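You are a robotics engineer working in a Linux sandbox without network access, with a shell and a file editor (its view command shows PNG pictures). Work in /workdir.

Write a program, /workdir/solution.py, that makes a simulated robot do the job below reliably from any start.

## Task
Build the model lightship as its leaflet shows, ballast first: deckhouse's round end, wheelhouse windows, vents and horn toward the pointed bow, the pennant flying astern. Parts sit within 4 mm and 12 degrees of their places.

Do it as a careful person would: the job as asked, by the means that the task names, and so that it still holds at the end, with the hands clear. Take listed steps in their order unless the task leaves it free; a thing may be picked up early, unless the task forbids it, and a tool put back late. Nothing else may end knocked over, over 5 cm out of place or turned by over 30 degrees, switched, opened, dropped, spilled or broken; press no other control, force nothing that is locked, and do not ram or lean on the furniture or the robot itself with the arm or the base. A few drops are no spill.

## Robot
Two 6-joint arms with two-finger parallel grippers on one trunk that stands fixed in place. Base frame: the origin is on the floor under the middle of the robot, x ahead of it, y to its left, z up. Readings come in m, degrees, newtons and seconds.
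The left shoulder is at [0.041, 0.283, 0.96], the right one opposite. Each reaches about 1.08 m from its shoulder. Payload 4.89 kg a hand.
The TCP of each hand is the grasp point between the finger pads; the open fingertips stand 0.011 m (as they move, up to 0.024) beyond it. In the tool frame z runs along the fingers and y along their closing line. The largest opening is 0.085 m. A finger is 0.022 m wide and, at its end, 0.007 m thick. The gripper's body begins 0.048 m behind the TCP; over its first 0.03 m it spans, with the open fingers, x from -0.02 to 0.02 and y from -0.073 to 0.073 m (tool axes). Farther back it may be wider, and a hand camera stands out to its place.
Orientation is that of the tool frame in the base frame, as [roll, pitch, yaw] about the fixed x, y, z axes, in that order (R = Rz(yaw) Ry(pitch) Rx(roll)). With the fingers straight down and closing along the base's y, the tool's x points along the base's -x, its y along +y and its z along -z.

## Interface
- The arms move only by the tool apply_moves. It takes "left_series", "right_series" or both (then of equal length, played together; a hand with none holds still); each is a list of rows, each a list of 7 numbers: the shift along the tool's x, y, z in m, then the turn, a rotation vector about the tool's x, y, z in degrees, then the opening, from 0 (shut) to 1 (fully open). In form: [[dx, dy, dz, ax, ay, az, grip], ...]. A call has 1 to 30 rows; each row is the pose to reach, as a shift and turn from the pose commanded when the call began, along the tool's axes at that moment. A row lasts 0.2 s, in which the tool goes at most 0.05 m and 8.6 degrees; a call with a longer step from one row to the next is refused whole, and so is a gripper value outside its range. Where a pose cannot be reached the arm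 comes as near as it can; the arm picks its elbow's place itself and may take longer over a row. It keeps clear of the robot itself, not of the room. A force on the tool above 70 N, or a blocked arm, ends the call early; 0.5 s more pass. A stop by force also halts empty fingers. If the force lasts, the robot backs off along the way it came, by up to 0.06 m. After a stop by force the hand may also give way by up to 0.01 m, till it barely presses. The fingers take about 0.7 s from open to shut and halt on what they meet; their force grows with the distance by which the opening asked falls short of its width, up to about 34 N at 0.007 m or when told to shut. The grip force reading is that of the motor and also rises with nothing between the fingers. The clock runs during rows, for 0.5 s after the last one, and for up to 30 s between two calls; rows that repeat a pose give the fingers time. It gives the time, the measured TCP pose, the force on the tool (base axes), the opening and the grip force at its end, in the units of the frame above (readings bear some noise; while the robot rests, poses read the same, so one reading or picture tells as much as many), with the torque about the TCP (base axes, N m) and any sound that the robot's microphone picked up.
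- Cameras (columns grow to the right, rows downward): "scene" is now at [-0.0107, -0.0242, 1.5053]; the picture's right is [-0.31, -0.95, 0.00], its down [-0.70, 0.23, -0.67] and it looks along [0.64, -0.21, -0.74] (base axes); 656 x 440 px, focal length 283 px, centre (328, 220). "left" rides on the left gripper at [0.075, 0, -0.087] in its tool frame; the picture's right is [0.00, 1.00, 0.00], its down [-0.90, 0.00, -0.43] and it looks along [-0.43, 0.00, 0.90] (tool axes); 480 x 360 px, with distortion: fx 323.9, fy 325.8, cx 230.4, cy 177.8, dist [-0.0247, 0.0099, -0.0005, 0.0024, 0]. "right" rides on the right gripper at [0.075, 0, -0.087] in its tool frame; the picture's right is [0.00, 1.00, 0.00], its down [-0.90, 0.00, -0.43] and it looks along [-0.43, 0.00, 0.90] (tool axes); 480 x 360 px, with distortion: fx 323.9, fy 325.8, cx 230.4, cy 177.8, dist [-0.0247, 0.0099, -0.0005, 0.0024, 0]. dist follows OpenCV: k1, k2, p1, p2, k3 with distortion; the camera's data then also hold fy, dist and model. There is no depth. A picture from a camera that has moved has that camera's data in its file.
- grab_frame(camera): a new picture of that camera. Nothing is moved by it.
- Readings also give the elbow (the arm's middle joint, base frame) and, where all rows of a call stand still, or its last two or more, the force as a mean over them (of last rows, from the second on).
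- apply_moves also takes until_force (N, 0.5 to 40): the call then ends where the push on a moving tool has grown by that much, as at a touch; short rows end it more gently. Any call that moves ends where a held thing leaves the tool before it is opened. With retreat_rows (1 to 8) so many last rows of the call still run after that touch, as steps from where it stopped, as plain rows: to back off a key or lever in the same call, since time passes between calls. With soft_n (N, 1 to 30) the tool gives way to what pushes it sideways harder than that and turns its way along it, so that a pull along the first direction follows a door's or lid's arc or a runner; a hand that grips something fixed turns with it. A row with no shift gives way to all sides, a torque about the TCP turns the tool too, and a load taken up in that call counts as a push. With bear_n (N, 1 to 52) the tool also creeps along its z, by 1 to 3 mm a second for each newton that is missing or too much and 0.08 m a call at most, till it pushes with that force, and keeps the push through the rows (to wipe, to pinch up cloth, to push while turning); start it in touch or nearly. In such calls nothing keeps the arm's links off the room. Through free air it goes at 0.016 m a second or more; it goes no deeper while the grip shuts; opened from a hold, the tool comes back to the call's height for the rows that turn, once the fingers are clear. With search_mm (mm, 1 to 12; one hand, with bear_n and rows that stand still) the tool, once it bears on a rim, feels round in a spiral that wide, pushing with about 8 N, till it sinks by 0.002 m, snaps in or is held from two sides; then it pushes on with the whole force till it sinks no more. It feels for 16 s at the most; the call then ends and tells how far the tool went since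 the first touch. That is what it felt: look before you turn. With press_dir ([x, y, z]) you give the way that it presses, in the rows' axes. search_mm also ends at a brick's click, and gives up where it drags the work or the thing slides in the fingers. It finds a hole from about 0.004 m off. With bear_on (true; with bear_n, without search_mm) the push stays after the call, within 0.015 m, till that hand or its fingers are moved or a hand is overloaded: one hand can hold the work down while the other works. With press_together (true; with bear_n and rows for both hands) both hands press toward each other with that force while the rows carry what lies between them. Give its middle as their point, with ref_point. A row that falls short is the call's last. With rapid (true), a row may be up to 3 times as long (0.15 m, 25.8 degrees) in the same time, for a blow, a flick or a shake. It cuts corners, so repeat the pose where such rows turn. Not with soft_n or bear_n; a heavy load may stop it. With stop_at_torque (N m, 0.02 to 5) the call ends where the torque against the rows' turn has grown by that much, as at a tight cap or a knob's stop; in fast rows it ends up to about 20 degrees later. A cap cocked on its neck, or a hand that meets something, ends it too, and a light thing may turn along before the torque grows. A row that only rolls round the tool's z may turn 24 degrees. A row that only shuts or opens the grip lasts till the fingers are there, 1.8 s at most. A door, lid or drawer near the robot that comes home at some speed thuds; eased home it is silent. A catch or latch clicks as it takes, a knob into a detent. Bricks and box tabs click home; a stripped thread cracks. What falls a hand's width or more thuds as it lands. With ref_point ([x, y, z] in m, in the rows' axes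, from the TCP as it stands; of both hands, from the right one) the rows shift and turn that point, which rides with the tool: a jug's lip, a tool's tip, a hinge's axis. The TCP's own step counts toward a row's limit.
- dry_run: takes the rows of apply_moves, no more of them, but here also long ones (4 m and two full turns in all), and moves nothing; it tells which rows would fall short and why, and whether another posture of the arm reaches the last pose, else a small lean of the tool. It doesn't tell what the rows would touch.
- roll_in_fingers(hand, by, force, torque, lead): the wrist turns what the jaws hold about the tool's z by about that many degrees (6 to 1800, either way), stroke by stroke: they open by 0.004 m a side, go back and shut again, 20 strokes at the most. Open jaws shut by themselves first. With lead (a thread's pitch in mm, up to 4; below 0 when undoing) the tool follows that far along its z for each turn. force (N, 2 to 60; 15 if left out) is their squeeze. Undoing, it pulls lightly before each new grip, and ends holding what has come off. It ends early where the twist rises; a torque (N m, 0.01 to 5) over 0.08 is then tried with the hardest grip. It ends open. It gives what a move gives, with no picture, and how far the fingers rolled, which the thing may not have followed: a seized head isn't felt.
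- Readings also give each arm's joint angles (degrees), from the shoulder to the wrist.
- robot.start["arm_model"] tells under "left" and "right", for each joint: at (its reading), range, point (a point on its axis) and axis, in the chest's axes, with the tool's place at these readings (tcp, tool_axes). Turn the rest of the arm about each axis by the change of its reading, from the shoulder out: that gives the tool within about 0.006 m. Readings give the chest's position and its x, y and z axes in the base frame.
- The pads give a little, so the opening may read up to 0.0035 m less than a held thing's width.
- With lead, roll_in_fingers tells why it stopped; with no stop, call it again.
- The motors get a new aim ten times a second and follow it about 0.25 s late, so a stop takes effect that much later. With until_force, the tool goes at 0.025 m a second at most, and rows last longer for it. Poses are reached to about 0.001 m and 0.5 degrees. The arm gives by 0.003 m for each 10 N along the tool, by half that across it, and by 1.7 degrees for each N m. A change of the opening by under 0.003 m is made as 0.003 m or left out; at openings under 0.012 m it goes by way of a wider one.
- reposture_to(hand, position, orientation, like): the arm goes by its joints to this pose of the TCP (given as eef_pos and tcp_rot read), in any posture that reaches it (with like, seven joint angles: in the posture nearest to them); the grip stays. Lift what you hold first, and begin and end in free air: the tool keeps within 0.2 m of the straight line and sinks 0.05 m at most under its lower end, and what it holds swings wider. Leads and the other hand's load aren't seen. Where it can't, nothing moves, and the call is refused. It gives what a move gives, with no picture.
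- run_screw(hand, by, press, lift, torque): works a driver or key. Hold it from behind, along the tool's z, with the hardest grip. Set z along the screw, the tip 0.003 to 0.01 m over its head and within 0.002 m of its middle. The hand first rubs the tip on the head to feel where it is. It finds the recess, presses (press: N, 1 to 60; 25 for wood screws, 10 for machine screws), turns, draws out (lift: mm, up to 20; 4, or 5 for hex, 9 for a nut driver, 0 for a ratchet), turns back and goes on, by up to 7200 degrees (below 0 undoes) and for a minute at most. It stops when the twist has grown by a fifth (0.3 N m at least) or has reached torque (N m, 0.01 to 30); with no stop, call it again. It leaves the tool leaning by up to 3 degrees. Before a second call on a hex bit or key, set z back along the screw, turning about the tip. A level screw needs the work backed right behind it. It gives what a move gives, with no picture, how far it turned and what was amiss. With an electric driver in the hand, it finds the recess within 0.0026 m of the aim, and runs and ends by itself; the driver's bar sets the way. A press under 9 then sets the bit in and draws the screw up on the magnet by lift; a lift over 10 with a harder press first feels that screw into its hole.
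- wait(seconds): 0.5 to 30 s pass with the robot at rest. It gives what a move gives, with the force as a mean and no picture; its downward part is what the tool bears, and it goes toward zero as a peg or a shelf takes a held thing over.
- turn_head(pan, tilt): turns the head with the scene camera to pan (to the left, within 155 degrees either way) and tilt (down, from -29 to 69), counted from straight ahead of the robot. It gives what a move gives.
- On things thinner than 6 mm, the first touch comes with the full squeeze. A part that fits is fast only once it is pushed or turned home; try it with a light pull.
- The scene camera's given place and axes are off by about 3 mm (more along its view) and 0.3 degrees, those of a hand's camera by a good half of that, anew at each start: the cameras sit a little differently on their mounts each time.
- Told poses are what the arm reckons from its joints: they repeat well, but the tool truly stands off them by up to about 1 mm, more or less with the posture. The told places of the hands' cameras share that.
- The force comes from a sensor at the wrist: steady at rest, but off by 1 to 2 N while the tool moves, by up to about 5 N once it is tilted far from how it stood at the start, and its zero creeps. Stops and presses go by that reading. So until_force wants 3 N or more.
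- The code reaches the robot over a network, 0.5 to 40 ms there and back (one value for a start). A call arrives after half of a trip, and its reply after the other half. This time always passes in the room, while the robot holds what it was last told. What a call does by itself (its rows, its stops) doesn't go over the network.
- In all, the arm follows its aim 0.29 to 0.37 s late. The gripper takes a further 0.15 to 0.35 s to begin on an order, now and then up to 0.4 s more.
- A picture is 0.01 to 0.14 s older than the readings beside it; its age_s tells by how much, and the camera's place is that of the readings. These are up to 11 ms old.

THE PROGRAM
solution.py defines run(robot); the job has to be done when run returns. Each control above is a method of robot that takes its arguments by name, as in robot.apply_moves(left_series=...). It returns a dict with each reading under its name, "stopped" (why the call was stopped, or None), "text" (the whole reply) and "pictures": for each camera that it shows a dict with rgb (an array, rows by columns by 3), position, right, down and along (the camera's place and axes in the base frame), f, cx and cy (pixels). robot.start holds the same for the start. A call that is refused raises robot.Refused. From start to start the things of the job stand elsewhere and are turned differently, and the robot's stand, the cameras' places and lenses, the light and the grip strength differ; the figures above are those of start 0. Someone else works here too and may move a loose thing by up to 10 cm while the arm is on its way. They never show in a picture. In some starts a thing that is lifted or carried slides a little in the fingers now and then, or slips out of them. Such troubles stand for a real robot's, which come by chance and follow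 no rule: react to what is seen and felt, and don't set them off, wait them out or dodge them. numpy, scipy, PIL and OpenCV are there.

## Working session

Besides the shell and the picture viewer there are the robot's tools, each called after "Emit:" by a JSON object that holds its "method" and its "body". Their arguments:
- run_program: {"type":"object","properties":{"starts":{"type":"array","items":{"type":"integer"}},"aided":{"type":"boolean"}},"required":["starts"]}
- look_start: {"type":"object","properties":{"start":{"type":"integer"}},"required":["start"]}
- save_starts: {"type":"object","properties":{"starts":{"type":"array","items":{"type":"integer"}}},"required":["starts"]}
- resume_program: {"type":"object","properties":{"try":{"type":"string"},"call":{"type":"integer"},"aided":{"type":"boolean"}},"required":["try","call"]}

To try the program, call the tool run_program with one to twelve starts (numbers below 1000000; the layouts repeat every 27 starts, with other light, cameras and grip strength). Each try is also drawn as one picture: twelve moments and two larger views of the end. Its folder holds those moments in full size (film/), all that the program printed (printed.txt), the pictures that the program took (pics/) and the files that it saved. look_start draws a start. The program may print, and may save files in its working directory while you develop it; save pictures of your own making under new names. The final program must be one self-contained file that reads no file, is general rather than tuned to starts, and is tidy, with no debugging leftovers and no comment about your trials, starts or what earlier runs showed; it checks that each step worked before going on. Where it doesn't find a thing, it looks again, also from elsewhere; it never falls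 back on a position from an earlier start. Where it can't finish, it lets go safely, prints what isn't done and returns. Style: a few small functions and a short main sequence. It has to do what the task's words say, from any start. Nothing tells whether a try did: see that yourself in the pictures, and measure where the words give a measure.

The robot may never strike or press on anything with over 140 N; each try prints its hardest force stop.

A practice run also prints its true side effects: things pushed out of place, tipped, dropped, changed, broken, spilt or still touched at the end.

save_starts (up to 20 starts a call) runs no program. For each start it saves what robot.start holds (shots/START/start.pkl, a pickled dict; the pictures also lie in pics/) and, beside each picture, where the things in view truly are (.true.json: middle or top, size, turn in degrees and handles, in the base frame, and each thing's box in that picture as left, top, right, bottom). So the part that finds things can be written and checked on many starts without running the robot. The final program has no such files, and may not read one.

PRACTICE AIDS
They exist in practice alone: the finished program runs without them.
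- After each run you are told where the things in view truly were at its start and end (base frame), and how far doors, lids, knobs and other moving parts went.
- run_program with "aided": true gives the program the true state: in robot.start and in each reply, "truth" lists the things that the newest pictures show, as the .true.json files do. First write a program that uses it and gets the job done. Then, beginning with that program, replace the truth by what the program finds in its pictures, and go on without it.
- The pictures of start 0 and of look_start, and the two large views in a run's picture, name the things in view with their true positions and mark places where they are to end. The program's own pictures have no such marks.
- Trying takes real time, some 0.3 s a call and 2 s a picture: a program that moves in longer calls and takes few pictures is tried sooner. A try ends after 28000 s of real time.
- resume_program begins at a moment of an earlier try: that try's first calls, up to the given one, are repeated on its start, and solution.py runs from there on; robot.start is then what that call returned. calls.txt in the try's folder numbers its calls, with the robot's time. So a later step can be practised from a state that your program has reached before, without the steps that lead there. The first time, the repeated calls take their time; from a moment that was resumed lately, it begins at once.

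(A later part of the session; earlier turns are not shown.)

View /tmp/m.png

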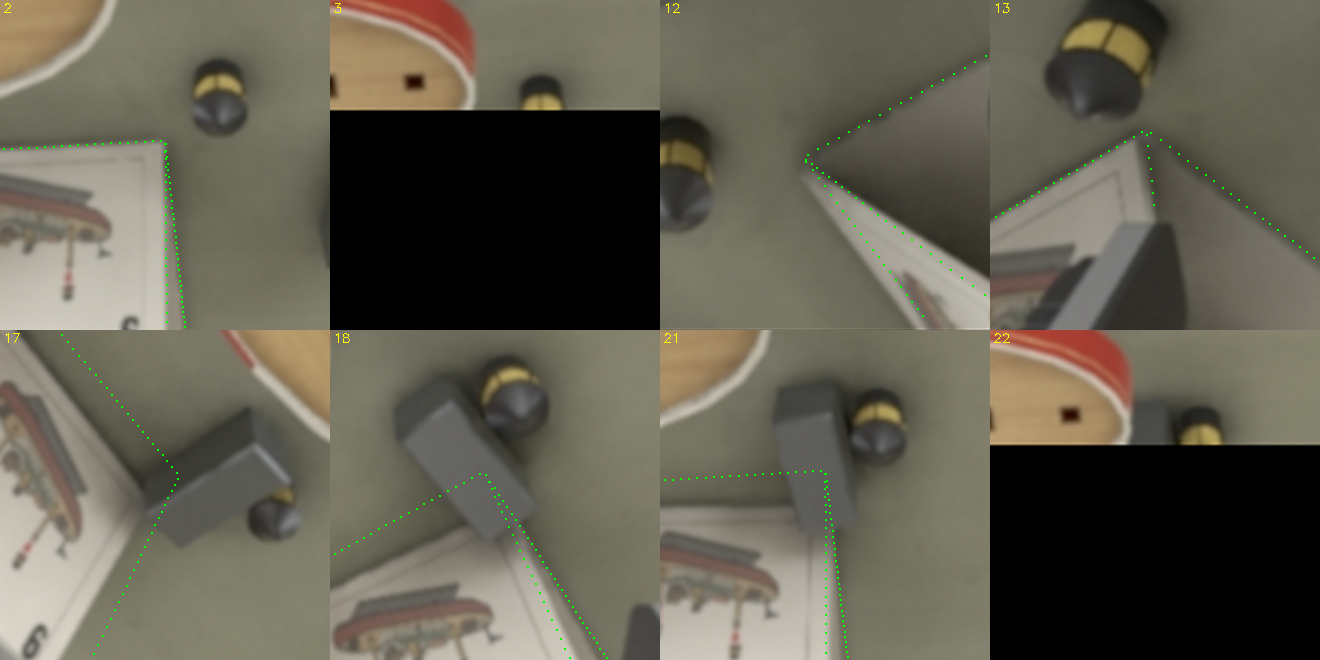

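```bash
cd /workdir; cat src/a_geometry.py src/b_shapes.py src/d_vision.py src/g_kinematics.py
```

```text
"""Builds the model lightship from its kit, in the order of the leaflet.

Every part is described by a few convex solids. These models are fitted to the hand
cameras' pictures (colours to find a part, edges to measure it) and also serve to
choose grasps and paths that keep the hand clear of everything else.
"""
from contextlib import suppress
from copy import copy
from dataclasses import dataclass
from functools import cache, cached_property
from itertools import islice, product

import cv2
import numpy as np
from scipy.spatial import ConvexHull
from scipy.spatial.transform import Rotation

MM = 0.001
MM_AND_DEGREES = np.repeat([MM, np.pi / 180], 3)
UP = np.array([0.0, 0.0, 1.0])


# ---------------------------------------------------------------- poses (4 x 4 matrices)

def shift(x=0.0, y=0.0, z=0.0):
    pose = np.eye(4)
    pose[:3, 3] = x, y, z
    return pose


def turn(axes, degrees):
    """Rotation about fixed axes, in the order given."""
    pose = np.eye(4)
    pose[:3, :3] = Rotation.from_euler(axes, degrees, degrees=True).as_matrix()
    return pose


def tipped(up):
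    """The least turn that points the given direction up."""
    around = heading(up)
    return turn('zyz', (-around, -angle(up, UP), around))


def nudged(pose, step, pivot):
    """The pose shifted by step[:3] and turned by the rotation vector step[3:] about a pivot."""
    change = np.eye(4)
    change[:3, :3] = Rotation.from_rotvec(step[3:]).as_matrix()
    change[:3, 3] = pivot + step[:3] - change[:3, :3] @ pivot
    return change @ pose


def between(a, b, share):
    """The pose at a share of the straight way from a to b."""
    return nudged(a, share * np.append(b[:3, 3] - a[:3, 3], rotation_vector(b @ inverse(a))), a[:3, 3])


def inverse(pose):
    return np.linalg.inv(pose)


def moved(pose, points):
    return points @ pose[:3, :3].T + pose[:3, 3]


def rotation_vector(pose):
    return Rotation.from_matrix(pose[..., :3, :3]).as_rotvec()


def length(vectors):
    return np.linalg.norm(vectors, axis=-1)


def unit(vectors):
    return vectors / np.maximum(length(vectors), 1e-12)[..., None]


def angle(a, b):
    return np.degrees(np.arccos(np.clip(np.sum(unit(a) * unit(b), -1), -1, 1)))


def upright(pose):
    return pose[2, 2] > 0.9


def heading(vector):
    return np.degrees(np.arctan2(vector[1], vector[0]))


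def grid(*axes):
    return np.stack(np.meshgrid(*axes), -1).reshape(-1, len(axes))


# ---------------------------------------------------------------- shapes (given in mm)

# Colours relative to the mat's, as logarithms of green, red/green and blue/green:
# their means, their spreads and the correlations between them.
PALETTE = {
    'mat': ((-0.01, 0.00, 0.00), (0.17, 0.020, 0.021), (-0.42, 0.41, -0.34)),
    'shade': ((-0.45, 0.025, -0.04), (0.15, 0.025, 0.033), (-0.20, 0.10, -0.60)),
    'wood': ((0.09, 0.23, -0.25), (0.17, 0.038, 0.037), (-0.43, 0.26, -0.60)),
    'white': ((0.34, 0.01, 0.10), (0.19, 0.025, 0.026), (-0.18, 0.52, -0.37)),
    'black': ((-0.81, 0.01, 0.09), (0.35, 0.043, 0.101), (-0.13, 0.19, -0.67)),
    'grey': ((-0.39, -0.02, 0.15), (0.20, 0.024, 0.040), (0.00, 0.61, -0.12)),
    'brass': ((-0.20, 0.24, -0.56), (0.34, 0.082, 0.188), (-0.53, 0.52, -0.86)),
    'yellow': ((0.11, 0.27, -0.67), (0.19, 0.029, 0.112), (-0.44, -0.04, -0.61)),
    'orange': ((-0.19, 0.59, -0.37), (0.24, 0.096, 0.140), (-0.46, 0.42, -0.91)),
    'red': ((-0.51, 0.71, 0.01), (0.39, 0.292, 0.047), (-0.89, 0.77, -0.75)),
    'brown': ((-0.56, 0.25, -0.06), (0.25, 0.069, 0.086), (-0.66, 0.68, -0.79)),
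    'blue': ((-0.24, -0.19, 0.49), (0.17, 0.151, 0.155), (0.34, -0.46, -0.89)),
    'green': ((-0.21, -0.22, 0.02), (0.14, 0.048, 0.034), (0.54, 0.66, 0.72)),
    'pane': ((-0.76, -0.03, 0.14), (0.36, 0.118, 0.103), (0.13, -0.27, -0.77)),
    'hole': ((-1.06, 0.11, -0.15), (0.41, 0.147, 0.162), (-0.58, 0.57, -0.78)),
    'lens': ((0.05, 0.13, -0.41), (0.29, 0.022, 0.085), (-0.22, -0.12, -0.51)),
    'peg': ((-0.16, 0.26, -0.26), (0.33, 0.050, 0.083), (-0.33, 0.30, -0.84)),
    'cloth': ((-0.19, -0.35, 0.48), (0.12, 0.025, 0.021), (-0.10, 0.27, -0.49)),
    'floor': ((-0.43, 0.36, -0.27), (0.18, 0.036, 0.065), (-0.48, -0.03, -0.18)),
}
MATERIALS = (*PALETTE, 'table', 'other')


def box(material, x, y, z):
    """A solid is its material and its corner points. A single number is a half width."""
    spans = [(-s, s) if np.isscalar(s) else s for s in (x, y, z)]
    return material, np.array(list(product(*spans)), float)


def prism(material, outline, *levels):
    """The outline repeated at (scale, z) levels."""
    return material, np.array([(s * x, s * y, z) for s, z in levels for x, y in outline], float)


def lathe(material, *levels, sides=20):
    """A round solid about z, from (radius, z) levels."""
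    around = (np.arange(sides) + 0.5) * 2 * np.pi / sides
    return prism(material, 1.006 * np.column_stack([np.cos(around), np.sin(around)]), *levels)


def put(solid, x=0.0, y=0.0, z=0.0, turned=np.eye(4)):
    return solid[0], moved(shift(x, y, z) @ turned, solid[1])


def peg(x, y, depth, material='peg'):
    outline = list(product((-x, x), (-y, y)))
    return prism(material, outline, (1, 0), (1, 1.5 - depth), (1 - 1 / min(x, y), -depth))


def socket(x, z, long, wide=None, y=0.0):
    """The dark mouth of a square socket, or of a round one if no width is given."""
    if wide is None:
        return put(lathe('hole', (long / 2, -0.5), (long / 2, 0.05)), x, y, z)
    return put(box('hole', long / 2, wide / 2, (-0.5, 0.05)), x, y, z)


class Shape:
    """A union of convex solids, with points along its edges (in m)."""

    def __init__(self, solids, spacing=1.5):
        hulls = [ConvexHull(points * MM) for _, points in solids]
        planes = [h.equations[np.unique(h.equations.round(5), axis=0, return_index=True)[1]] for h in hulls]
        self.planes = np.vstack(planes).astype(np.float32)
        self.first_plane = np.cumsum([0] + [len(p) for p in planes[:-1]])
        self.materials = np.array([MATERIALS.index(name) for name, _ in solids])
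        self.corners = np.vstack([h.points[h.vertices] for h in hulls])
        self.low, self.high = self.corners.min(0), self.corners.max(0)
        self.middle, self.radius = (self.low + self.high) / 2, length(self.high - self.low) / 2
        self.centre_of_mass = np.average([h.min_bound + h.max_bound for h in hulls], 0, [h.volume for h in hulls]) / 2
        samples = [sample for h in hulls for sample in edge_samples(h, spacing * MM)]
        self.edge, self.tangent, self.sides, self.weight = map(np.array, zip(*samples))
        points = np.vstack([self.corners, self.edge])
        self.skin = points[np.unique(np.floor(points / (2 * spacing * MM)), axis=0, return_index=True)[1]]

    @cached_property
    def areas(self):
        """How much of each material shows from an average direction."""
        steps, step = np.linspace(-self.radius, self.radius, 30, retstep=True)
        shown = np.array([self.cast(self.middle + axes[2], unit(grid(steps, steps, [-1]) @ axes))[1]
                          for axes in Rotation.random(20, 0).as_matrix()])
        return np.bincount(shown[shown >= 0]) * step ** 2 / len(shown)

    def distance(self, points):
        """A lower bound on each point's distance from the shape; negative inside it."""
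        heights = points.astype(np.float32) @ self.planes[:, :3].T + self.planes[:, 3]
        return np.maximum.reduceat(heights, self.first_plane, 1).min(1)

    def cast(self, origin, rays):
        """Distance and material of what each ray meets first (inf and -1 for nothing)."""
        slope = rays.astype(np.float32) @ self.planes[:, :3].T + np.float32(1e-12)
        reach = -(self.planes[:, :3] @ origin.astype(np.float32) + self.planes[:, 3]) / slope
        enter = np.maximum.reduceat(np.where(slope < 0, reach, -np.inf), self.first_plane, 1)
        leave = np.minimum.reduceat(np.where(slope > 0, reach, np.inf), self.first_plane, 1)
        enter[(enter > leave) | (enter < 0)] = np.inf
        distance = enter.min(1)
        return distance, np.where(distance < np.inf, self.materials[enter.argmin(1)], -1)

    def outline(self, eye):
        """The edges that show from the eye: points, tangents and weights."""
        facing = np.einsum('ijk,ik->ij', self.sides, eye - self.edge) > 0
        sharp = np.sum(self.sides[:, 0] * self.sides[:, 1], 1) < 0.75
        chosen = (facing[:, 0] != facing[:, 1]) | (facing[:, 0] & sharp)
        points, tangents, weights = self.edge[chosen], self.tangent[chosen], self.weight[chosen]
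        rays, distance = unit(points - eye), length(points - eye)
        aside = np.cross(rays, tangents)
        (near_a, a), (near_b, b) = (self.cast(eye, unit(points + s * unit(aside) - eye))
                                    for s in (0.3 * MM, -0.3 * MM))
        near, far = np.minimum(near_a, near_b) - distance, np.maximum(near_a, near_b) - distance
        shows = (far > -MM) & (-6 * MM < near) & (near < 2.5 * MM)
        crease = facing[chosen].all(1) | (far > 3 * MM)
        weights = weights * length(aside) * shows * np.where(a != b, 1, 0.25 * crease)
        keep = weights > 0
        return points[keep], tangents[keep], weights[keep]


def edge_samples(hull, spacing):
    for facet, corner in np.ndindex(hull.neighbors.shape):
        normals = hull.equations[[facet, hull.neighbors[facet, corner]], :3]
        if facet < hull.neighbors[facet, corner] and normals[0] @ normals[1] < 0.9999:
            start, end = hull.points[np.delete(hull.simplices[facet], corner)]
            size = length(end - start) / spacing
            for share in (np.arange(np.ceil(size)) + 0.5) / np.ceil(size):
                yield start + share * (end - start), unit(end - start), normals, size / np.ceil(size)


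def cast(eye, rays, things):
    """Distance and material of what the rays meet first among things, given as (shape, pose)."""
    distance, material = np.full(len(rays), np.inf), np.full(len(rays), -1)
    for shape, pose in things:
        origin, local = (eye - pose[:3, 3]) @ pose[:3, :3], rays @ pose[:3, :3] + 1e-12
        low, high = (shape.low - origin) / local, (shape.high - origin) / local
        near = np.flatnonzero(np.minimum(low, high).max(1) < np.maximum(low, high).min(1))
        if len(near):
            met, what = shape.cast(origin, local[near])
            first = met < distance[near]
            distance[near[first]], material[near[first]] = met[first], what[first]
    return distance, material


# ---------------------------------------------------------------- pictures

class View:
    """A picture, freed of distortion, with its camera and the fingers that stand in it."""

    def __init__(self, picture, correction=np.eye(4), fingers=()):
        self.focal, self.centre = picture['f'], np.array([picture['cx'], picture['cy']])
        self.size = np.array(picture['rgb'].shape[1::-1])
        lens = np.array([[self.focal, 0, picture['cx']], [0, self.focal, picture['cy']], [0, 0, 1]])
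        told = lens.copy()
        told[1, 1] = picture.get('fy', self.focal)
        maps = cv2.initUndistortRectifyMap(told, np.array(picture.get('dist', np.zeros(5)), float), None,
                                           lens, self.size.tolist(), cv2.CV_32FC1)
        self.image = sample(cv2.GaussianBlur(picture['rgb'].astype(np.float32), (0, 0), 0.6), np.dstack(maps[:2]))
        self.pose = camera_pose(picture) @ correction
        self.eye, self.fingers = self.pose[:3, 3], list(fingers)

    def within(self, frame):
        """The same view, told in another frame."""
        view = copy(self)
        view.pose = inverse(frame) @ self.pose
        view.eye, view.fingers = view.pose[:3, 3], [(shape, inverse(frame) @ pose) for shape, pose in self.fingers]
        return view

    def local(self, points):
        return (points - self.eye) @ self.pose[:3, :3]

    def project(self, points):
        local = self.local(points)
        return local[..., :2] / np.maximum(local[..., 2:], 0.01) * self.focal + self.centre

    def rays(self, pixels):
        flat = (pixels - self.centre) / self.focal
        return unit(flat @ self.pose[:3, :2].T + self.pose[:3, 2])

    def shows(self, points, others=()):
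        """Which points are in the picture and not behind a finger or another thing."""
        pixels = self.project(points)
        inside = np.all((pixels > 4) & (pixels < self.size - 5), -1)
        met, _ = cast(self.eye, unit(points - self.eye), self.fingers + list(others))
        return inside & (met > length(points - self.eye) - 1.5 * MM)


def camera_pose(picture):
    pose = shift(*picture['position'])
    pose[:3, :3] = Rotation.from_matrix(np.column_stack([picture[k] for k in ('right', 'down', 'along')])).as_matrix()
    return pose


def sample(image, pixels):
    pixels = pixels.astype(np.float32)
    return cv2.remap(image, pixels[..., 0], pixels[..., 1], cv2.INTER_LINEAR, borderMode=cv2.BORDER_REPLICATE)


# ---------------------------------------------------------------- measuring by edges

class Edges:
    """A model's edges in one view, with the steps in colour that lie across each of them."""

    def __init__(self, view, shape, pose, reach, others):
        points, tangents, weights = shape.outline(moved(inverse(pose), view.eye))
        keep = view.shows(moved(pose, points), others)
        self.view, self.points, self.weights = view, points[keep], weights[keep]
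        self.start = view.project(moved(pose, self.points))
        along = unit(view.project(moved(pose, self.points + 0.1 * MM * tangents[keep])) - self.start)
        self.normals = along[:, ::-1] * (1, -1)
        if not keep.any():
            return
        self.pixel = np.median(view.local(moved(pose, self.points))[:, 2]) / view.focal
        half = int(2 * reach / self.pixel) + 6
        steps = np.arange(-half, half + 1) / 2
        line = self.start[:, None] + steps[:, None] * self.normals[:, None]
        colours = sum(sample(view.image, line + k * along[:, None]) for k in (-1, 0, 1)) / 3
        slope = length(colours[:, 4:] - colours[:, :-4])
        before, here, after = slope[:, :-2], slope[:, 1:-1], slope[:, 2:]
        peak = (here > before) & (here >= after)
        self.offsets = steps[3:-3] + peak * (after - before) / np.maximum(8 * here - 4 * (before + after), 1e-6)
        contrast = here / (colours[:, 3:-3].mean(2) + 40)
        self.strengths = peak * contrast ** 2 / (contrast ** 2 + 0.15 ** 2) * (1 + np.minimum(contrast, 1)) / 2

    def match(self, pose, spread):
        """How far each edge lies from the steps near it (pixels), and how well they back it."""
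        at = np.sum((self.view.project(moved(pose, self.points)) - self.start) * self.normals, 1)
        gaps = self.offsets - at[:, None]
        shares = self.strengths * np.exp(-0.5 * (gaps / max(spread / self.pixel, 0.8)) ** 2)
        total = shares.sum(1) + 0.1
        return (shares * gaps).sum(1) / (total - 0.1 + 1e-9), 1 - 0.1 / total

    def rates(self, pose, pivot):
        """How many pixels each edge moves across itself for a shift or turn of the model."""
        points = moved(pose, self.points)
        local = self.view.local(points)
        depthwise = -np.sum(self.normals * local[:, :2], 1, keepdims=True) / local[:, 2:]
        rate = np.hstack([self.normals, depthwise]) * self.view.focal / local[:, 2:] @ self.view.pose[:3, :3].T
        return np.hstack([rate, np.cross(points - pivot, rate)])


def fit(shape, pose, views, slack, others=(), spreads=(2, 1, 0.5, 0.3), frame=None):
    """Moves a model onto the edges in the views; returns its pose and the share of edges found.

    slack tells how far it may be off the given pose: mm along and degrees about the axes of
    the frame, or else the base's axes through the model's middle.
    """
    frame = shift(*moved(pose, shape.middle)) if frame is None else frame
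    first, anchor, axes = pose, moved(inverse(pose), frame[:3, 3]), np.kron(np.eye(2), frame[:3, :3])
    stiffness = axes @ np.diag((MM_AND_DEGREES * slack) ** -2.0) @ axes.T
    for spread in np.array(spreads) * MM:
        seen = [e for e in (Edges(view, shape, pose, 2.5 * spread, others) for view in views) if len(e.points)]
        for _ in range(6):
            pivot = moved(pose, anchor)
            drift = np.append(pivot - frame[:3, 3], rotation_vector(pose @ inverse(first)))
            normal, pull, found, total = stiffness.copy(), -stiffness @ drift, 0, 1e-9
            for edges in seen:
                gaps, backing = edges.match(pose, spread)
                rates = edges.rates(pose, pivot)
                weighted = rates.T * edges.weights * backing * min(1, 50 / edges.weights.sum())
                normal, pull = normal + weighted @ rates, pull + weighted @ gaps
                found, total = found + edges.weights @ backing, total + edges.weights.sum()
            pose = nudged(pose, np.linalg.solve(normal, pull), pivot)
    return pose, found / total


# ---------------------------------------------------------------- arms

SHOULDER = np.array([0.06, 0.42, 0.96])
UPPER_ARM, FOREARM, WRIST_ASIDE, WRIST_LINK, HAND = 0.425, 0.392, 0.134, 0.1, 0.242
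JOINT_RANGE = np.array([[-70, -30, 14, 25, 28, -172], [59, 100, 148, 215, 152, 172]])
MAX_OPENING = 0.085
DOWN = turn('y', 180)


def solve_joints(sign, pose):
    """Joint angles for a tool pose, elbow up; sign is 1 for the left arm, -1 for the right."""
    x, y, z = pose[:3, :3].T
    wrist = pose[:3, 3] - HAND * z - SHOULDER * (1, sign, 1)
    aside = np.arcsin(min(1, WRIST_ASIDE / np.hypot(*wrist[:2])))
    pan = np.arctan2(wrist[1], wrist[0]) + sign * aside
    out, across = np.array([[np.cos(pan), np.sin(pan), 0], [-np.sin(pan), np.cos(pan), 0]])
    link = unit(np.cross(z, across))
    ahead, above = (wrist - WRIST_LINK * link) @ out, wrist[2] - WRIST_LINK * link[2]
    bend = (ahead ** 2 + above ** 2 - UPPER_ARM ** 2 - FOREARM ** 2) / (2 * UPPER_ARM * FOREARM)
    elbow = np.arccos(np.clip(bend, -1, 1))
    lift = np.arctan2(ahead, above) - np.arctan2(FOREARM * np.sin(elbow), UPPER_ARM + FOREARM * bend)
    pitch = lift + elbow + np.arctan2(link[2], link @ out)
    swing = np.arccos(np.clip(-sign * z @ across, -1, 1))
    return np.degrees([-sign * pan, lift, elbow, pitch, swing, sign * np.arctan2(-y @ link, -x @ link)])


def arm_chain(sign, joints):
    """The tool pose, and points along the arm from the elbow to the wrist."""
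    pan, lift, elbow, pitch, swing, roll = np.radians(joints)
    out = np.array([np.cos(pan), -sign * np.sin(pan), 0])
    up = np.array([0, 0, 1.0])
    across = np.cross(up, out)
    upper, fore, link = (np.sin(a) * out + np.cos(a) * up
                         for a in (lift, lift + elbow, lift + elbow - pitch + np.pi / 2))
    first = SHOULDER * (1, sign, 1) + UPPER_ARM * upper
    second = first + FOREARM * fore
    third = second - sign * WRIST_ASIDE * across
    wrist = third + WRIST_LINK * link
    z = np.sin(swing) * np.cross(across, link) - sign * np.cos(swing) * across
    x = -np.cos(roll) * link + sign * np.sin(roll) * np.cross(z, link)
    pose = shift(*(wrist + HAND * z))
    pose[:3, :3] = np.column_stack([x, np.cross(z, x), z])
    return pose, np.vstack([np.linspace(first, second, 5), third, wrist, wrist + 0.06 * z])


def in_range(joints):
    return bool(np.all((JOINT_RANGE[0] <= joints) & (joints <= JOINT_RANGE[1])))
```

```bash
cd /workdir; cat src/i_plan.py src/j_arm.py
```

```text
# ---------------------------------------------------------------- choosing a grasp

@dataclass
class Grasp:
    """The tool's pose and the pinched point in a part's frame, and the part's width there.

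    rough: whether the part may turn as the fingers shut, so that it can only be laid down.
    """
    pose: np.ndarray
    centre: np.ndarray
    width: float
    cost: float
    rough: bool = False


@dataclass
class Plan:
    """One arm's way to take a part from source to goal."""
    sign: int
    grasp: Grasp
    source: np.ndarray
    goal: np.ndarray
    cost: float


@cache
def grasps(kind):
    """The ways to hold a part without touching it but with the pads."""
    shape, found = kind.shape, []
    foot = shape.corners[shape.corners[:, 2] < shape.low[2] + 0.1 * MM] + 5 * MM * UP
    for rank, (centre, axis, width) in enumerate(kind.grips):
        centre, width = np.array(centre) * MM, width * MM
        spins = range(0, 180, 15) if axis == 'r' and kind.symmetry else [90 * (axis == 'x')]
        for spin, lean, flip in product(spins, range(0, 360, 15), (0, 180)):
            way = shift(*centre) @ turn('xz', (90 * (axis == 'z'), spin)) @ turn('zy', (flip, lean))
            for (depth, shallow), aside in product(((13, 0), (8, 0.6), (5, 2), (3, 5)), (0, -4, 4, -7, 7)):
                pose = way @ shift(aside * MM, 0, depth * MM - fingertip(width))
                if gap_to_boxes(moved(inverse(pose), shape.skin), hand_boxes(width + 2 * MM, PLAY), MM) > 0:
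                    eye = moved(pose, HAND_EYE)
                    blind = kind.rolls and np.all(shape.cast(eye, unit(foot - eye))[0] < length(foot - eye) - 3 * MM)
                    found.append(Grasp(pose, centre, width, 0.8 * min(rank, 3) + shallow + 0.04 * aside ** 2 + 5 * blind))
    return found


def rough_grasps(part):
    """Grasps from above across a part just as it lies; the best have their two contacts opposite."""
    shape, found = part.kind.shape, []
    ground = moved(part.pose, shape.corners)[:, 2].min()
    for yaw, aside, (lean, rise) in product(range(0, 360, 10), np.arange(-shape.radius, shape.radius, 4 * MM),
                                            ((0, 1.2), (0, 8), (-20, 5), (20, 5), (-40, 8.3), (40, 8.3))):
        tips = shift(*part.centre[:2], ground + rise * MM) @ turn('z', yaw) @ shift(aside) @ turn('y', 180 + lean)
        points = moved(inverse(tips) @ part.pose, shape.edge)
        points = points[(np.abs(points[:, 0]) < 11 * MM) & (points[:, 2] < -MM)]
        low, high = points[:, 1].min(initial=1), points[:, 1].max(initial=-1)
        one, other = (points[(np.abs(points[:, 1] - side) < 0.4 * MM) & (np.abs(points[:, 0]) < 8 * MM)
                             & (points[:, 2] < -3.5 * MM)] for side in (low, high))
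        if len(one) and len(other) and 3 * MM < high - low < MAX_OPENING - 2 * PLAY:
            way, width, pinch = inverse(part.pose) @ tips, round(high - low, 3), (one.mean(0) + other.mean(0)) / 2
            skew = length((one[:, None] - other)[..., ::2]).min() / width
            cost = 10 * skew + 100 * (width + length(moved(way, pinch) - shape.centre_of_mass))
            found.append(Grasp(way @ shift(0, pinch[1], -fingertip(width)), moved(way, pinch), width, cost, rough=True))
    return found


def distrust(kind, failed):
    """Makes a grasp that has failed, and those like it, less welcome."""
    for grasp in grasps(kind):
        if grasp.width == failed.width and angle(grasp.pose[:3, 2], failed.pose[:3, 2]) < 20:
            grasp.cost *= 1.3
    failed.cost += 0.5


def look_alikes(kind, pose):
    """The poses in which the part looks as it does in this one."""
    return np.array([pose @ turn('z', a) for a in range(0, 360, 360 // kind.symmetry if kind.symmetry else 15)])


def awkwardness(tools):
    """A cost for tool poses: of leaning, of rolling the fingers, and of having the camera underneath."""
    lean, roll = angle(tools[..., :3, 2], -UP), np.abs(tools[..., 2, 1])
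    cost = (lean / 35) ** 2 + 6 * roll ** 2 + 0.6 * np.maximum(-tools[..., 2, 0], 0)
    return np.where((lean < 80) & (roll < 0.8), cost, np.inf)


def levelled(tool, width):
    """The tool with its fingers level, if they nearly are; shutting then sets the part straight."""
    slope = np.cross(UP, tool[:3, 1]) * tool[2, 1] * (abs(tool[2, 1]) < 0.3)
    return nudged(tool, np.append(np.zeros(3), slope), moved(tool, (fingertip(width) - 4 * MM) * UP))


def tool_way(kind, tool):
    """The tool at a part, raised with it, and backed off from it."""
    return [tool, shift(z=kind.depth * MM + HOVER) @ tool, tool @ shift(z=-BACK_OFF)]


class Surroundings:
    """What is around a part. The fingers may all but touch the ground, but want room from the rest."""

    def __init__(self, things):
        self.ground, self.rest = Obstacles(things[:2]), Obstacles(things[2:])

    def trouble(self, sign, way, width):
        """A cost for working along this way of the tool: of stretching, of twisting and of little room."""
        joints = np.array([solve_joints(sign, pose) for pose in way])
        margin, gap = np.minimum(joints - JOINT_RANGE[0], JOINT_RANGE[1] - joints).min(), 5 * MM
        if margin < 2 or (rise := self.ground.hand_gap(way[0], width, PLAY, 3 * MM)) < 0.3 * MM:
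            return np.inf
        for pose in [*way, *(between(way[0], end, 0.5) for end in way[1:])]:
            gap = self.rest.hand_gap(pose, width, PLAY, gap)
            if gap < 1.2 * MM:
                return np.inf
        if min(things.arm_gap(sign, joints[0], 0.02) for things in (self.ground, self.rest)) < 0.01:
            return np.inf
        return 3 / margin + (joints[0, 5] / 200) ** 2 + 0.25 * ((5 - gap / MM) ** 2 + (3 - rise / MM) ** 2)


class Station:
    """A pose where a part is to be taken or left, and what each grasp costs there."""

    def __init__(self, kind, pose, around, options=None):
        self.kind, self.poses, self.around, self.known = kind, look_alikes(kind, pose), around, {}
        self.grasps = options or grasps(kind)
        self.tools = self.poses @ np.array([grasp.pose for grasp in self.grasps])[:, None]
        self.awkward = awkwardness(self.tools)

    @cached_property
    def arrival(self):
        """The station as a place to leave the part, which may be a little higher if it is to lie."""
        return self if upright(self.poses[0]) else Station(self.kind, shift(z=LEEWAY) @ self.poses[0], self.around)

    def cost(self, sign, index):
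        """The cost of that grasp for that arm, and the look-alike pose that suits it best."""
        if (sign, index) not in self.known:
            best, pose, awkward, width = np.inf, None, self.awkward[index], self.grasps[index].width
            for k in awkward.argsort():
                if awkward[k] < min(best, awkward.min() + 5):
                    way = tool_way(self.kind, levelled(self.tools[index, k], width))
                    cost = awkward[k] + self.around.trouble(sign, way, width)
                    best, pose = (cost, self.poses[k]) if cost < best else (best, pose)
            self.known[sign, index] = best, pose
        return self.known[sign, index]


def plan_move(source, goal, limit):
    """The best plan from one station to another that costs less than the limit, or None."""
    options, best = source.grasps, None
    least = np.array([grasp.cost for grasp in options]) + source.awkward.min(1) + goal.awkward.min(1)
    for index, sign in product(least.argsort(), (1, -1)):
        if least[index] > limit - 0.3:
            break
        cost, start = source.cost(sign, index)
        if cost + options[index].cost + goal.awkward[index].min() < limit:
            more, end = goal.cost(sign, index)
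            if cost + more + options[index].cost < limit:
                limit = cost + more + options[index].cost
                best = Plan(sign, options[index], start, end, limit)
    return best


def free_spots(bench, around):
    """Roomy places on the mat, near both arms."""
    points = moved(bench.board, grid(np.arange(-380, 381, 10), np.arange(-175, 100, 10), [15]) * MM)
    room = around.rest.gaps(points, 0.06)
    reach = np.max([length((points - SHOULDER * (1, sign, 1))[:, :2]) for sign in (1, -1)], 0)
    merit = room - 0.3 * np.maximum(reach - 0.83, 0) - (room < 0.03)
    for _ in range(3):
        spot = points[merit.argmax()]
        merit[length(points - spot) < 0.1] = -np.inf
        yield spot - 15 * MM * UP


def halts_in_racks(bench, part, around):
    """The free sockets in which a part can be left to take it anew."""
    kind, others = part.kind, Obstacles(bench.things(part)[3:])
    return [Station(kind, pose, around) for pose in bench.rack_seats(kind)
            if others.gap(moved(pose, kind.shape.skin), 0.01) > 4 * MM]


def halts_on_mat(kind, rests, spots, around):
    """The poses in which a part can be left at these spots to take it anew."""
    poses = [standing(kind.shape, turn('z', yaw) @ rest, spot)
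             for spot, rest, yaw in product(spots, rests, range(0, 360, 45))]
    return [Station(kind, pose, around) for pose in poses
            if around.rest.gap(moved(pose, kind.shape.skin), 0.01) > 4 * MM]


def plan_stop(source, goal, halts, limit):
    """The first of two moves to the goal that each cost less than the limit, or None."""
    best = None
    for halt in halts:
        first = plan_move(source, halt.arrival, limit)
        second = first and plan_move(goal, halt, min(limit, 15))
        if second:
            best, limit = first, max(first.cost, second.cost) - 1
    return best


def plan_detour(source, goal, halts):
    """The first move of the shortest chain of moves to the goal, or None. It is built from the goal back."""
    ends = {goal: 0}
    for _ in range(3):
        onward = {}
        for halt, (end, rest) in product(halts, ends.items()):
            if plan := plan_move(end, halt, min(14, onward.get(halt, np.inf) - rest)):
                onward[halt] = plan.cost + rest
        firsts = {plan.cost + onward[halt]: plan for halt in onward if (plan := plan_move(source, halt.arrival, 22))}
        if firsts:
            return firsts[min(firsts)]
        ends = {halt.arrival: onward[halt] for halt in sorted(onward, key=onward.get)[:24]}
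        halts = [halt for halt in halts if halt not in onward]
    return None


def plan_rough_move(part, halts, around):
    """A move that just lays a part down where it has room, or None."""
    options = rough_grasps(part)
    source = Station(part.kind, part.pose, around, options)
    plans = [plan_move(source, Station(part.kind, halt.arrival.poses[0], around, options), 30)
             for halt in halts if upright(part.pose) or not upright(halt.poses[0])]
    return min(filter(None, plans), key=lambda plan: plan.cost, default=None)


def plan_step(bench, part):
    """The next move for a part, and whether that seats it. It may take a stop on the way, each less gladly."""
    kind, around, impatience = part.kind, Surroundings(bench.things(part)), 2 * part.stops
    sunk = -around.ground.gap(moved(part.pose, kind.shape.corners), 0)
    part.pose = shift(z=sunk) @ part.pose
    source, goal = Station(kind, part.pose, around), Station(kind, bench.goal(part), around)
    direct = plan_move(source, goal, 14 + impatience)
    if direct and direct.cost < 8 + impatience:
        return direct, True
    spots = list(free_spots(bench, around))
    rests = ([] if kind in (HORN, MAST) else [np.eye(4)]) + ([] if upright(part.pose) else [tipped(part.pose[2, :3])])
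    halts = halts_in_racks(bench, part, around) + halts_on_mat(kind, rests, spots, around)
    plan = plan_stop(source, goal, halts, direct.cost - 2 - impatience if direct else 20) or direct
    if plan:
        return plan, plan is direct
    halts += halts_on_mat(kind, [rest for rest in kind.rests[1:] if rest[2, 2] > -0.3], spots[:2], around)
    return plan_detour(source, goal, halts) or plan_rough_move(part, halts, around), False

# ---------------------------------------------------------------- moving an arm

class Mishap(Exception):
    """A step didn't go as it should."""


def pad(material, faces, side):
    corner = [(6.13 + 4.8 * np.cos(a), 6.77 + 4.8 * np.sin(a)) for a in np.radians([0, 30, 60, 90])]
    return material, np.array([(sign * x, side * y, z) for x, z in corner + [(10.93, -25.75)]
                               for sign in (1, -1) for y in faces])


OPEN_PADS = Shape([pad(material, faces, side) for side in (1, -1)
                   for material, faces in (('black', (42.54, 44.06)), ('other', (44.06, 49.13)))])


def camera_correction(picture, tool):
    """How a hand's camera sits off its told place, from where the open fingers show in its picture."""
    view = View(picture)
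    fits = [fit(OPEN_PADS, tool @ shift(x * MM, 0, z * MM), [view], (4, 4, 4, 0.2, 0.2, 0.2), spreads=(2, 1, 0.4))
            for x, z in product((-1.5, 1.5), (-2, 2))]
    return inverse(view.pose) @ tool @ inverse(max(fits, key=lambda result: result[1])[0]) @ view.pose


def paced(curve, speed=1.0):
    """Poses along a curve (a function of 0 to 1), a row apart, easing in and out."""
    shares = np.linspace(0, 1, 25)
    poses = np.array([curve(share) for share in shares])
    steps = inverse(poses[:-1]) @ poses[1:]
    effort = np.cumsum([0, *np.maximum(length(steps[:, :3, 3]) / 0.044, length(rotation_vector(steps)) / 0.13)]) / speed
    count = np.arange(1, int(effort[-1] + 3.6))
    rates = np.minimum(1, 0.4 * np.minimum(count, count[::-1]))
    return [curve(share) for share in np.interp(np.cumsum(rates) / rates.sum() * effort[-1], effort, shares)]


def straight(a, b, speed=1.0):
    return paced(lambda share: between(a, b, share), speed) if np.abs(a - b).max() > 1e-6 else []


# How a load may have moved in the fingers: mm along and degrees about the tool's axes,
# and by how much better its edges must fit for that to be believed.
SLIDES = [((0, 0, 0, 0, 0, 0), 0), ((-2.5, 0, 0, 0, 0, 0), 0.03), ((2.5, 0, 0, 0, 0, 0), 0.05),
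          ((0, 0, 2.5, 0, 0, 0), 0.04), ((0, 0, 5, 0, 0, 0), 0.04), ((0, 0, 8, 0, 0, 0), 0.05),
          *(((0, 0, 0, *(way * degrees)), 0.05) for degrees in np.diag([6, 7, 9]) for way in (1, -1))]


@dataclass
class Load:
    """What a hand holds: its pose in the tool's frame, and where it was taken."""
    part: Part
    pose: np.ndarray
    grasp: Grasp
    source: np.ndarray

    @property
    def kind(self):
        return self.part.kind

    def fitted(self, slide, views):
        """The fit after such a slide. One camera can hardly tell distances, so it gets little slack."""
        pinch, roll = moved(self.pose, self.grasp.centre), 2 if self.kind.rolls else 0.7
        slack = (0.2, 0.3, 1, roll, 0.6, 0.7) if slide[2] else (0.5, 0.3, 0.15, roll, 0.6, 0.7)
        start = nudged(self.pose, MM_AND_DEGREES * slide, pinch)
        return fit(self.kind.shape, start, views, slack, spreads=(1, 0.6, 0.3), frame=shift(*pinch))

    def measure(self, views):
        """Measures how the part sits in the fingers."""
        for _ in range(3):
            fits = [self.fitted(slide, views) for slide, _ in SLIDES]
            best = np.argmax([edges - doubt for (_, edges), (_, doubt) in zip(fits, SLIDES)])
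            if fits[best][1] < 0.45:
                raise Mishap('it is askew in the fingers')
            self.pose = fits[best][0]
            if best == 0:
                break


class Arm:
    """One arm with its camera."""

    def __init__(self, robot, side):
        self.robot, self.side, self.sign = robot, side, 1 if side == 'left' else -1
        self.opening, self.load, self.mat_colour = MAX_OPENING, None, np.array([105.0, 105.0, 85.0])
        self.read(robot.start)
        picture = robot.start['pictures'][side]
        self.correction = camera_correction(picture, self.pose)
        self.mount = inverse(self.pose) @ camera_pose(picture) @ self.correction
        self.parking = shift(0.35, 0.6 * self.sign, 1.13) @ DOWN

    def read(self, reply):
        self.pose = shift(*reply[f'{self.side}_eef_pos']) @ turn('xyz', reply[f'{self.side}_tcp_rot'])
        self.width, self.stopped = reply[f'{self.side}_grip_width'], reply.get('stopped')

    def settle(self):
        self.read(self.robot.wait(seconds=0.5))

    def view(self):
        self.settle()
        picture = self.robot.grab_frame(camera=self.side)['pictures'][self.side]
        return View(picture, self.correction, [(finger_shape(round(self.width, 3)), self.pose)])

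    def sight(self, view, bench):
        sight = Sight(view, bench.fixtures(), self.mat_colour)
        self.mat_colour = sight.mat_colour
        return sight

    def follow(self, poses, **options):
        """Goes through the poses, a row each, until something stops it."""
        for first in range(0, len(poses), 20):
            steps = inverse(self.pose) @ np.array(poses[first:first + 20])
            rows = np.column_stack([steps[:, :3, 3], np.degrees(rotation_vector(steps)),
                                    np.full(len(steps), self.opening / MAX_OPENING)])
            self.read(self.robot.apply_moves(**{f'{self.side}_series': rows.tolist()}, **options))
            if self.stopped:
                return

    def go(self, poses, **options):
        """Goes through the poses, where nothing should stop it."""
        self.follow(poses, **options)
        if poses and (self.stopped or length(self.pose[:3, 3] - poses[-1][:3, 3]) > 8 * MM):
            raise Mishap(f'the {self.side} arm stopped short: {self.stopped}')

    def slide(self, pose, speed=0.6):
        self.go(straight(self.pose, pose, speed))

    def press(self, poses, force):
        """Goes through the poses until it meets that force. If they end first, it eases off what push is left."""
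        self.follow(poses, until_force=force)
        if not self.stopped:
            self.follow([shift(*(self.pose - poses[-1])[:3, 3]) @ self.pose])

    def grip(self, opening):
        self.opening = min(opening, MAX_OPENING)
        self.follow([self.pose])

    def reaches(self, pose):
        return in_range(solve_joints(self.sign, pose))

    def outline(self, pose):
        """Points on the hand and on its load."""
        points = [hand_corners(round(max(self.width, self.opening), 3))]
        return moved(pose, np.vstack(points + ([moved(self.load.pose, self.load.kind.shape.skin)] if self.load else [])))

    def gap(self, pose, obstacles, opening=0.0):
        most = obstacles.hand_gap(pose, round(max(self.width, self.opening, opening), 3), 0.0, 0.02)
        most = obstacles.gap(self.outline(pose), most) if self.load else most
        return obstacles.arm_gap(self.sign, solve_joints(self.sign, pose), most)

    def holds(self):
        return self.load is not None and self.width > max(MM, self.load.grasp.width - 5 * MM)

    def raised(self, pose, height):
        """The pose with all of the hand above a height."""
        return shift(z=max(0, height - self.outline(pose)[:, 2].min())) @ pose

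    def drawn_in(self, pose):
        """The pose, nearer to the shoulder if the reach demands it."""
        inward = unit((SHOULDER * (1, self.sign, 1) - pose[:3, 3]) * (1, 1, 0))
        return next(filter(self.reaches, (shift(*(inward * step)) @ pose for step in np.arange(0, 0.3, 0.02))), pose)

    def route(self, goal, obstacles, height, slant):
        """How much room a way over that height lacks, its way up (slanting toward the goal), and its way on."""
        onward = (goal - self.pose)[:3, 3] * (1, 1, 0)
        ahead = shift(*(unit(onward) * min(slant, length(onward)))) @ self.pose
        ends = [self.drawn_in(self.raised(pose, height)) for pose in (ahead, goal)]
        first, last = (solve_joints(self.sign, pose) for pose in ends)
        over = paced(lambda share: self.raised(arm_chain(self.sign, first + share * (last - first))[0], height))
        lack = 0.015 - min(self.gap(pose, obstacles) for pose in over)
        for low, high in zip((self.pose, goal), ends):
            gaps = [self.gap(between(low, high, share), obstacles) for share in np.linspace(0, 1, 12)]
            lack = max(lack, min(gaps[0], 0.008) - MM - min(gaps))
        return lack, straight(self.pose, ends[0]), over + straight(ends[1], goal)

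    def travel(self, goal, obstacles, opening=None):
        """Goes to the goal over everything on the table. The fingers move only once the hand is up.

        A load rises away from the table's edge, so that it would fall on the table.
        """
        before, after = self.opening, self.opening if opening is None else min(opening, MAX_OPENING)
        self.opening, routes = after, []
        for height, slant in product((0.09, 0.13, 0.17, 0.21, 0.25, 0.32), (0.1, 0.05, 0) if self.load else [0]):
            routes.append(self.route(goal, obstacles, MAT_HEIGHT + height, slant))
            if routes[-1][0] <= 0:
                break
        _, up, onward = min(routes, key=lambda route: route[0])
        if after > before:
            self.opening = before
            self.go(up)
            self.opening, up = after, []
        self.go(up + onward)

    def viewpoints(self, target, distance, things, obstacles, size=0.012):
        """Tool poses from which the camera sees the target, each with a cost; the cheapest first."""
        around, joints, found = target + size * grid((-1, 0, 1), (-1, 0, 1), [0]), solve_joints(self.sign, self.pose), []
        for heading_, elevation in product(range(0, 360, 30), (85, 72, 60, 48)):
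            for further in (0, 0.04, 0.08):
                camera = shift(*target) @ turn('xz', (-90 - elevation, heading_)) @ turn('z', 180) @ shift(z=-distance - further)
                tool = camera @ inverse(self.mount)
                if self.reaches(tool) and self.outline(tool)[:, 2].min() > MAT_HEIGHT + 0.09 and self.gap(tool, obstacles, MAX_OPENING) > 0.018:
                    eye = camera[:3, 3]
                    hidden = np.mean(cast(eye, unit(around - eye), things)[0] < length(around - eye))
                    way = np.abs(solve_joints(self.sign, tool) - joints).max()
                    found.append((6 * hidden + way / 100 + 10 * further + abs(elevation - 68) / 60, tool))
                    break
        return sorted(found, key=lambda viewpoint: viewpoint[0])
```

```bash
cd /workdir; cp -r src /tmp/src_before_tidy; cat dev/sub.py; awk 'length>120{print FILENAME":"FNR": "length}' src/*.py; grep -n '\[2:\]\|\[3:\]\|\[:2\])' src/*.py; grep -n 'admit' src/*.py dev/*.py; python3 -m pyflakes --version; python3 -m pycodestyle --version
```

```text
def sub(p,a,b):
    p='/workdir/'+p; s=open(p).read(); assert s.count(a)>=1,(p,a); open(p,'w').write(s.replace(a,b))
def between(p,a,b,new):
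    p='/workdir/'+p; s=open(p).read(); i=s.index(a); j=s.index(b,i) if b else len(s); open(p,'w').write(s[:i]+new+s[j:])
def cut(P,a,b,new):
    s=open(P).read(); i=s.index(a); j=s.index(b,i) if b else len(s); open(P,'w').write(s[:i]+new+s[j:])
src/c_models.py:63: 123
src/c_models.py:74: 121
src/c_models.py:116: 125
src/c_models.py:168: 122
src/e_search.py:4: 121
src/e_search.py:121: 133
src/f_bench.py:12: 121
src/h_hand.py:34: 121
src/i_plan.py:41: 122
src/j_arm.py:142: 121
src/j_arm.py:194: 121
src/j_arm.py:197: 129
src/j_arm.py:199: 144
src/k_job.py:171: 125
src/a_geometry.py:45:    """The pose shifted by step[:3] and turned by the rotation vector step[3:] about a pivot."""
src/a_geometry.py:47:    change[:3, :3] = Rotation.from_rotvec(step[3:]).as_matrix()
src/c_models.py:44:                up = np.array([np.hypot(*up[:2]), 0, up[2]]) if self.symmetry == 0 else up
src/d_vision.py:14:        self.image = sample(cv2.GaussianBlur(picture['rgb'].astype(np.float32), (0, 0), 0.6), np.dstack(maps[:2]))
src/e_search.py:23:        self.bare = [a.reshape(image.shape[:2]) for a in cast(view.eye, self.rays, board + view.fingers)]
src/f_bench.py:71:        goal, others = self.goal(part), self.things(part)[2:]
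src/f_bench.py:114:        pose, edges = fit(LANDMARKS, self.board, views, slack, self.things()[3:], spreads, self.board)
src/f_bench.py:127:        shape, others, best = part.kind.shape, self.things(part)[2:], None
src/f_bench.py:131:                racked = [seat for seat in self.rack_seats(part.kind) if length((seat[:3, 3] - spot)[:2]) < 0.06]
src/f_bench.py:144:        others = self.things(part)[2:]
src/g_kinematics.py:14:    aside = np.arcsin(min(1, WRIST_ASIDE / np.hypot(*wrist[:2])))
src/i_plan.py:100:        self.ground, self.rest = Obstacles(things[:2]), Obstacles(things[2:])
src/i_plan.py:174:    kind, others = part.kind, Obstacles(bench.things(part)[3:])
src/k_job.py:125:        others = self.bench.things(part)[2:]
src/k_job.py:160:        pose, edges = fit(host.kind.shape, before, views, (1.5, 1.5, 0.4, 0.5, 0.5, 1), self.bench.things(host)[2:])
src/k_job.py:293:                    pose, edges = fit(part.kind.shape, part.pose, views, (1, 1, 1, 2, 2, 2), bench.things(part)[2:])
src/f_bench.py:134:                best = best_match([best, *(m for m in found if solid.admit(shape, m.pose))])
src/f_bench.py:147:            found = best_match([Obstacles(others).admit(shape, found.pose) and found,
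src/h_hand.py:63:    def admit(self, shape, pose):
python3.13: No module named pyflakes
python3.13: No module named pycodestyle
```

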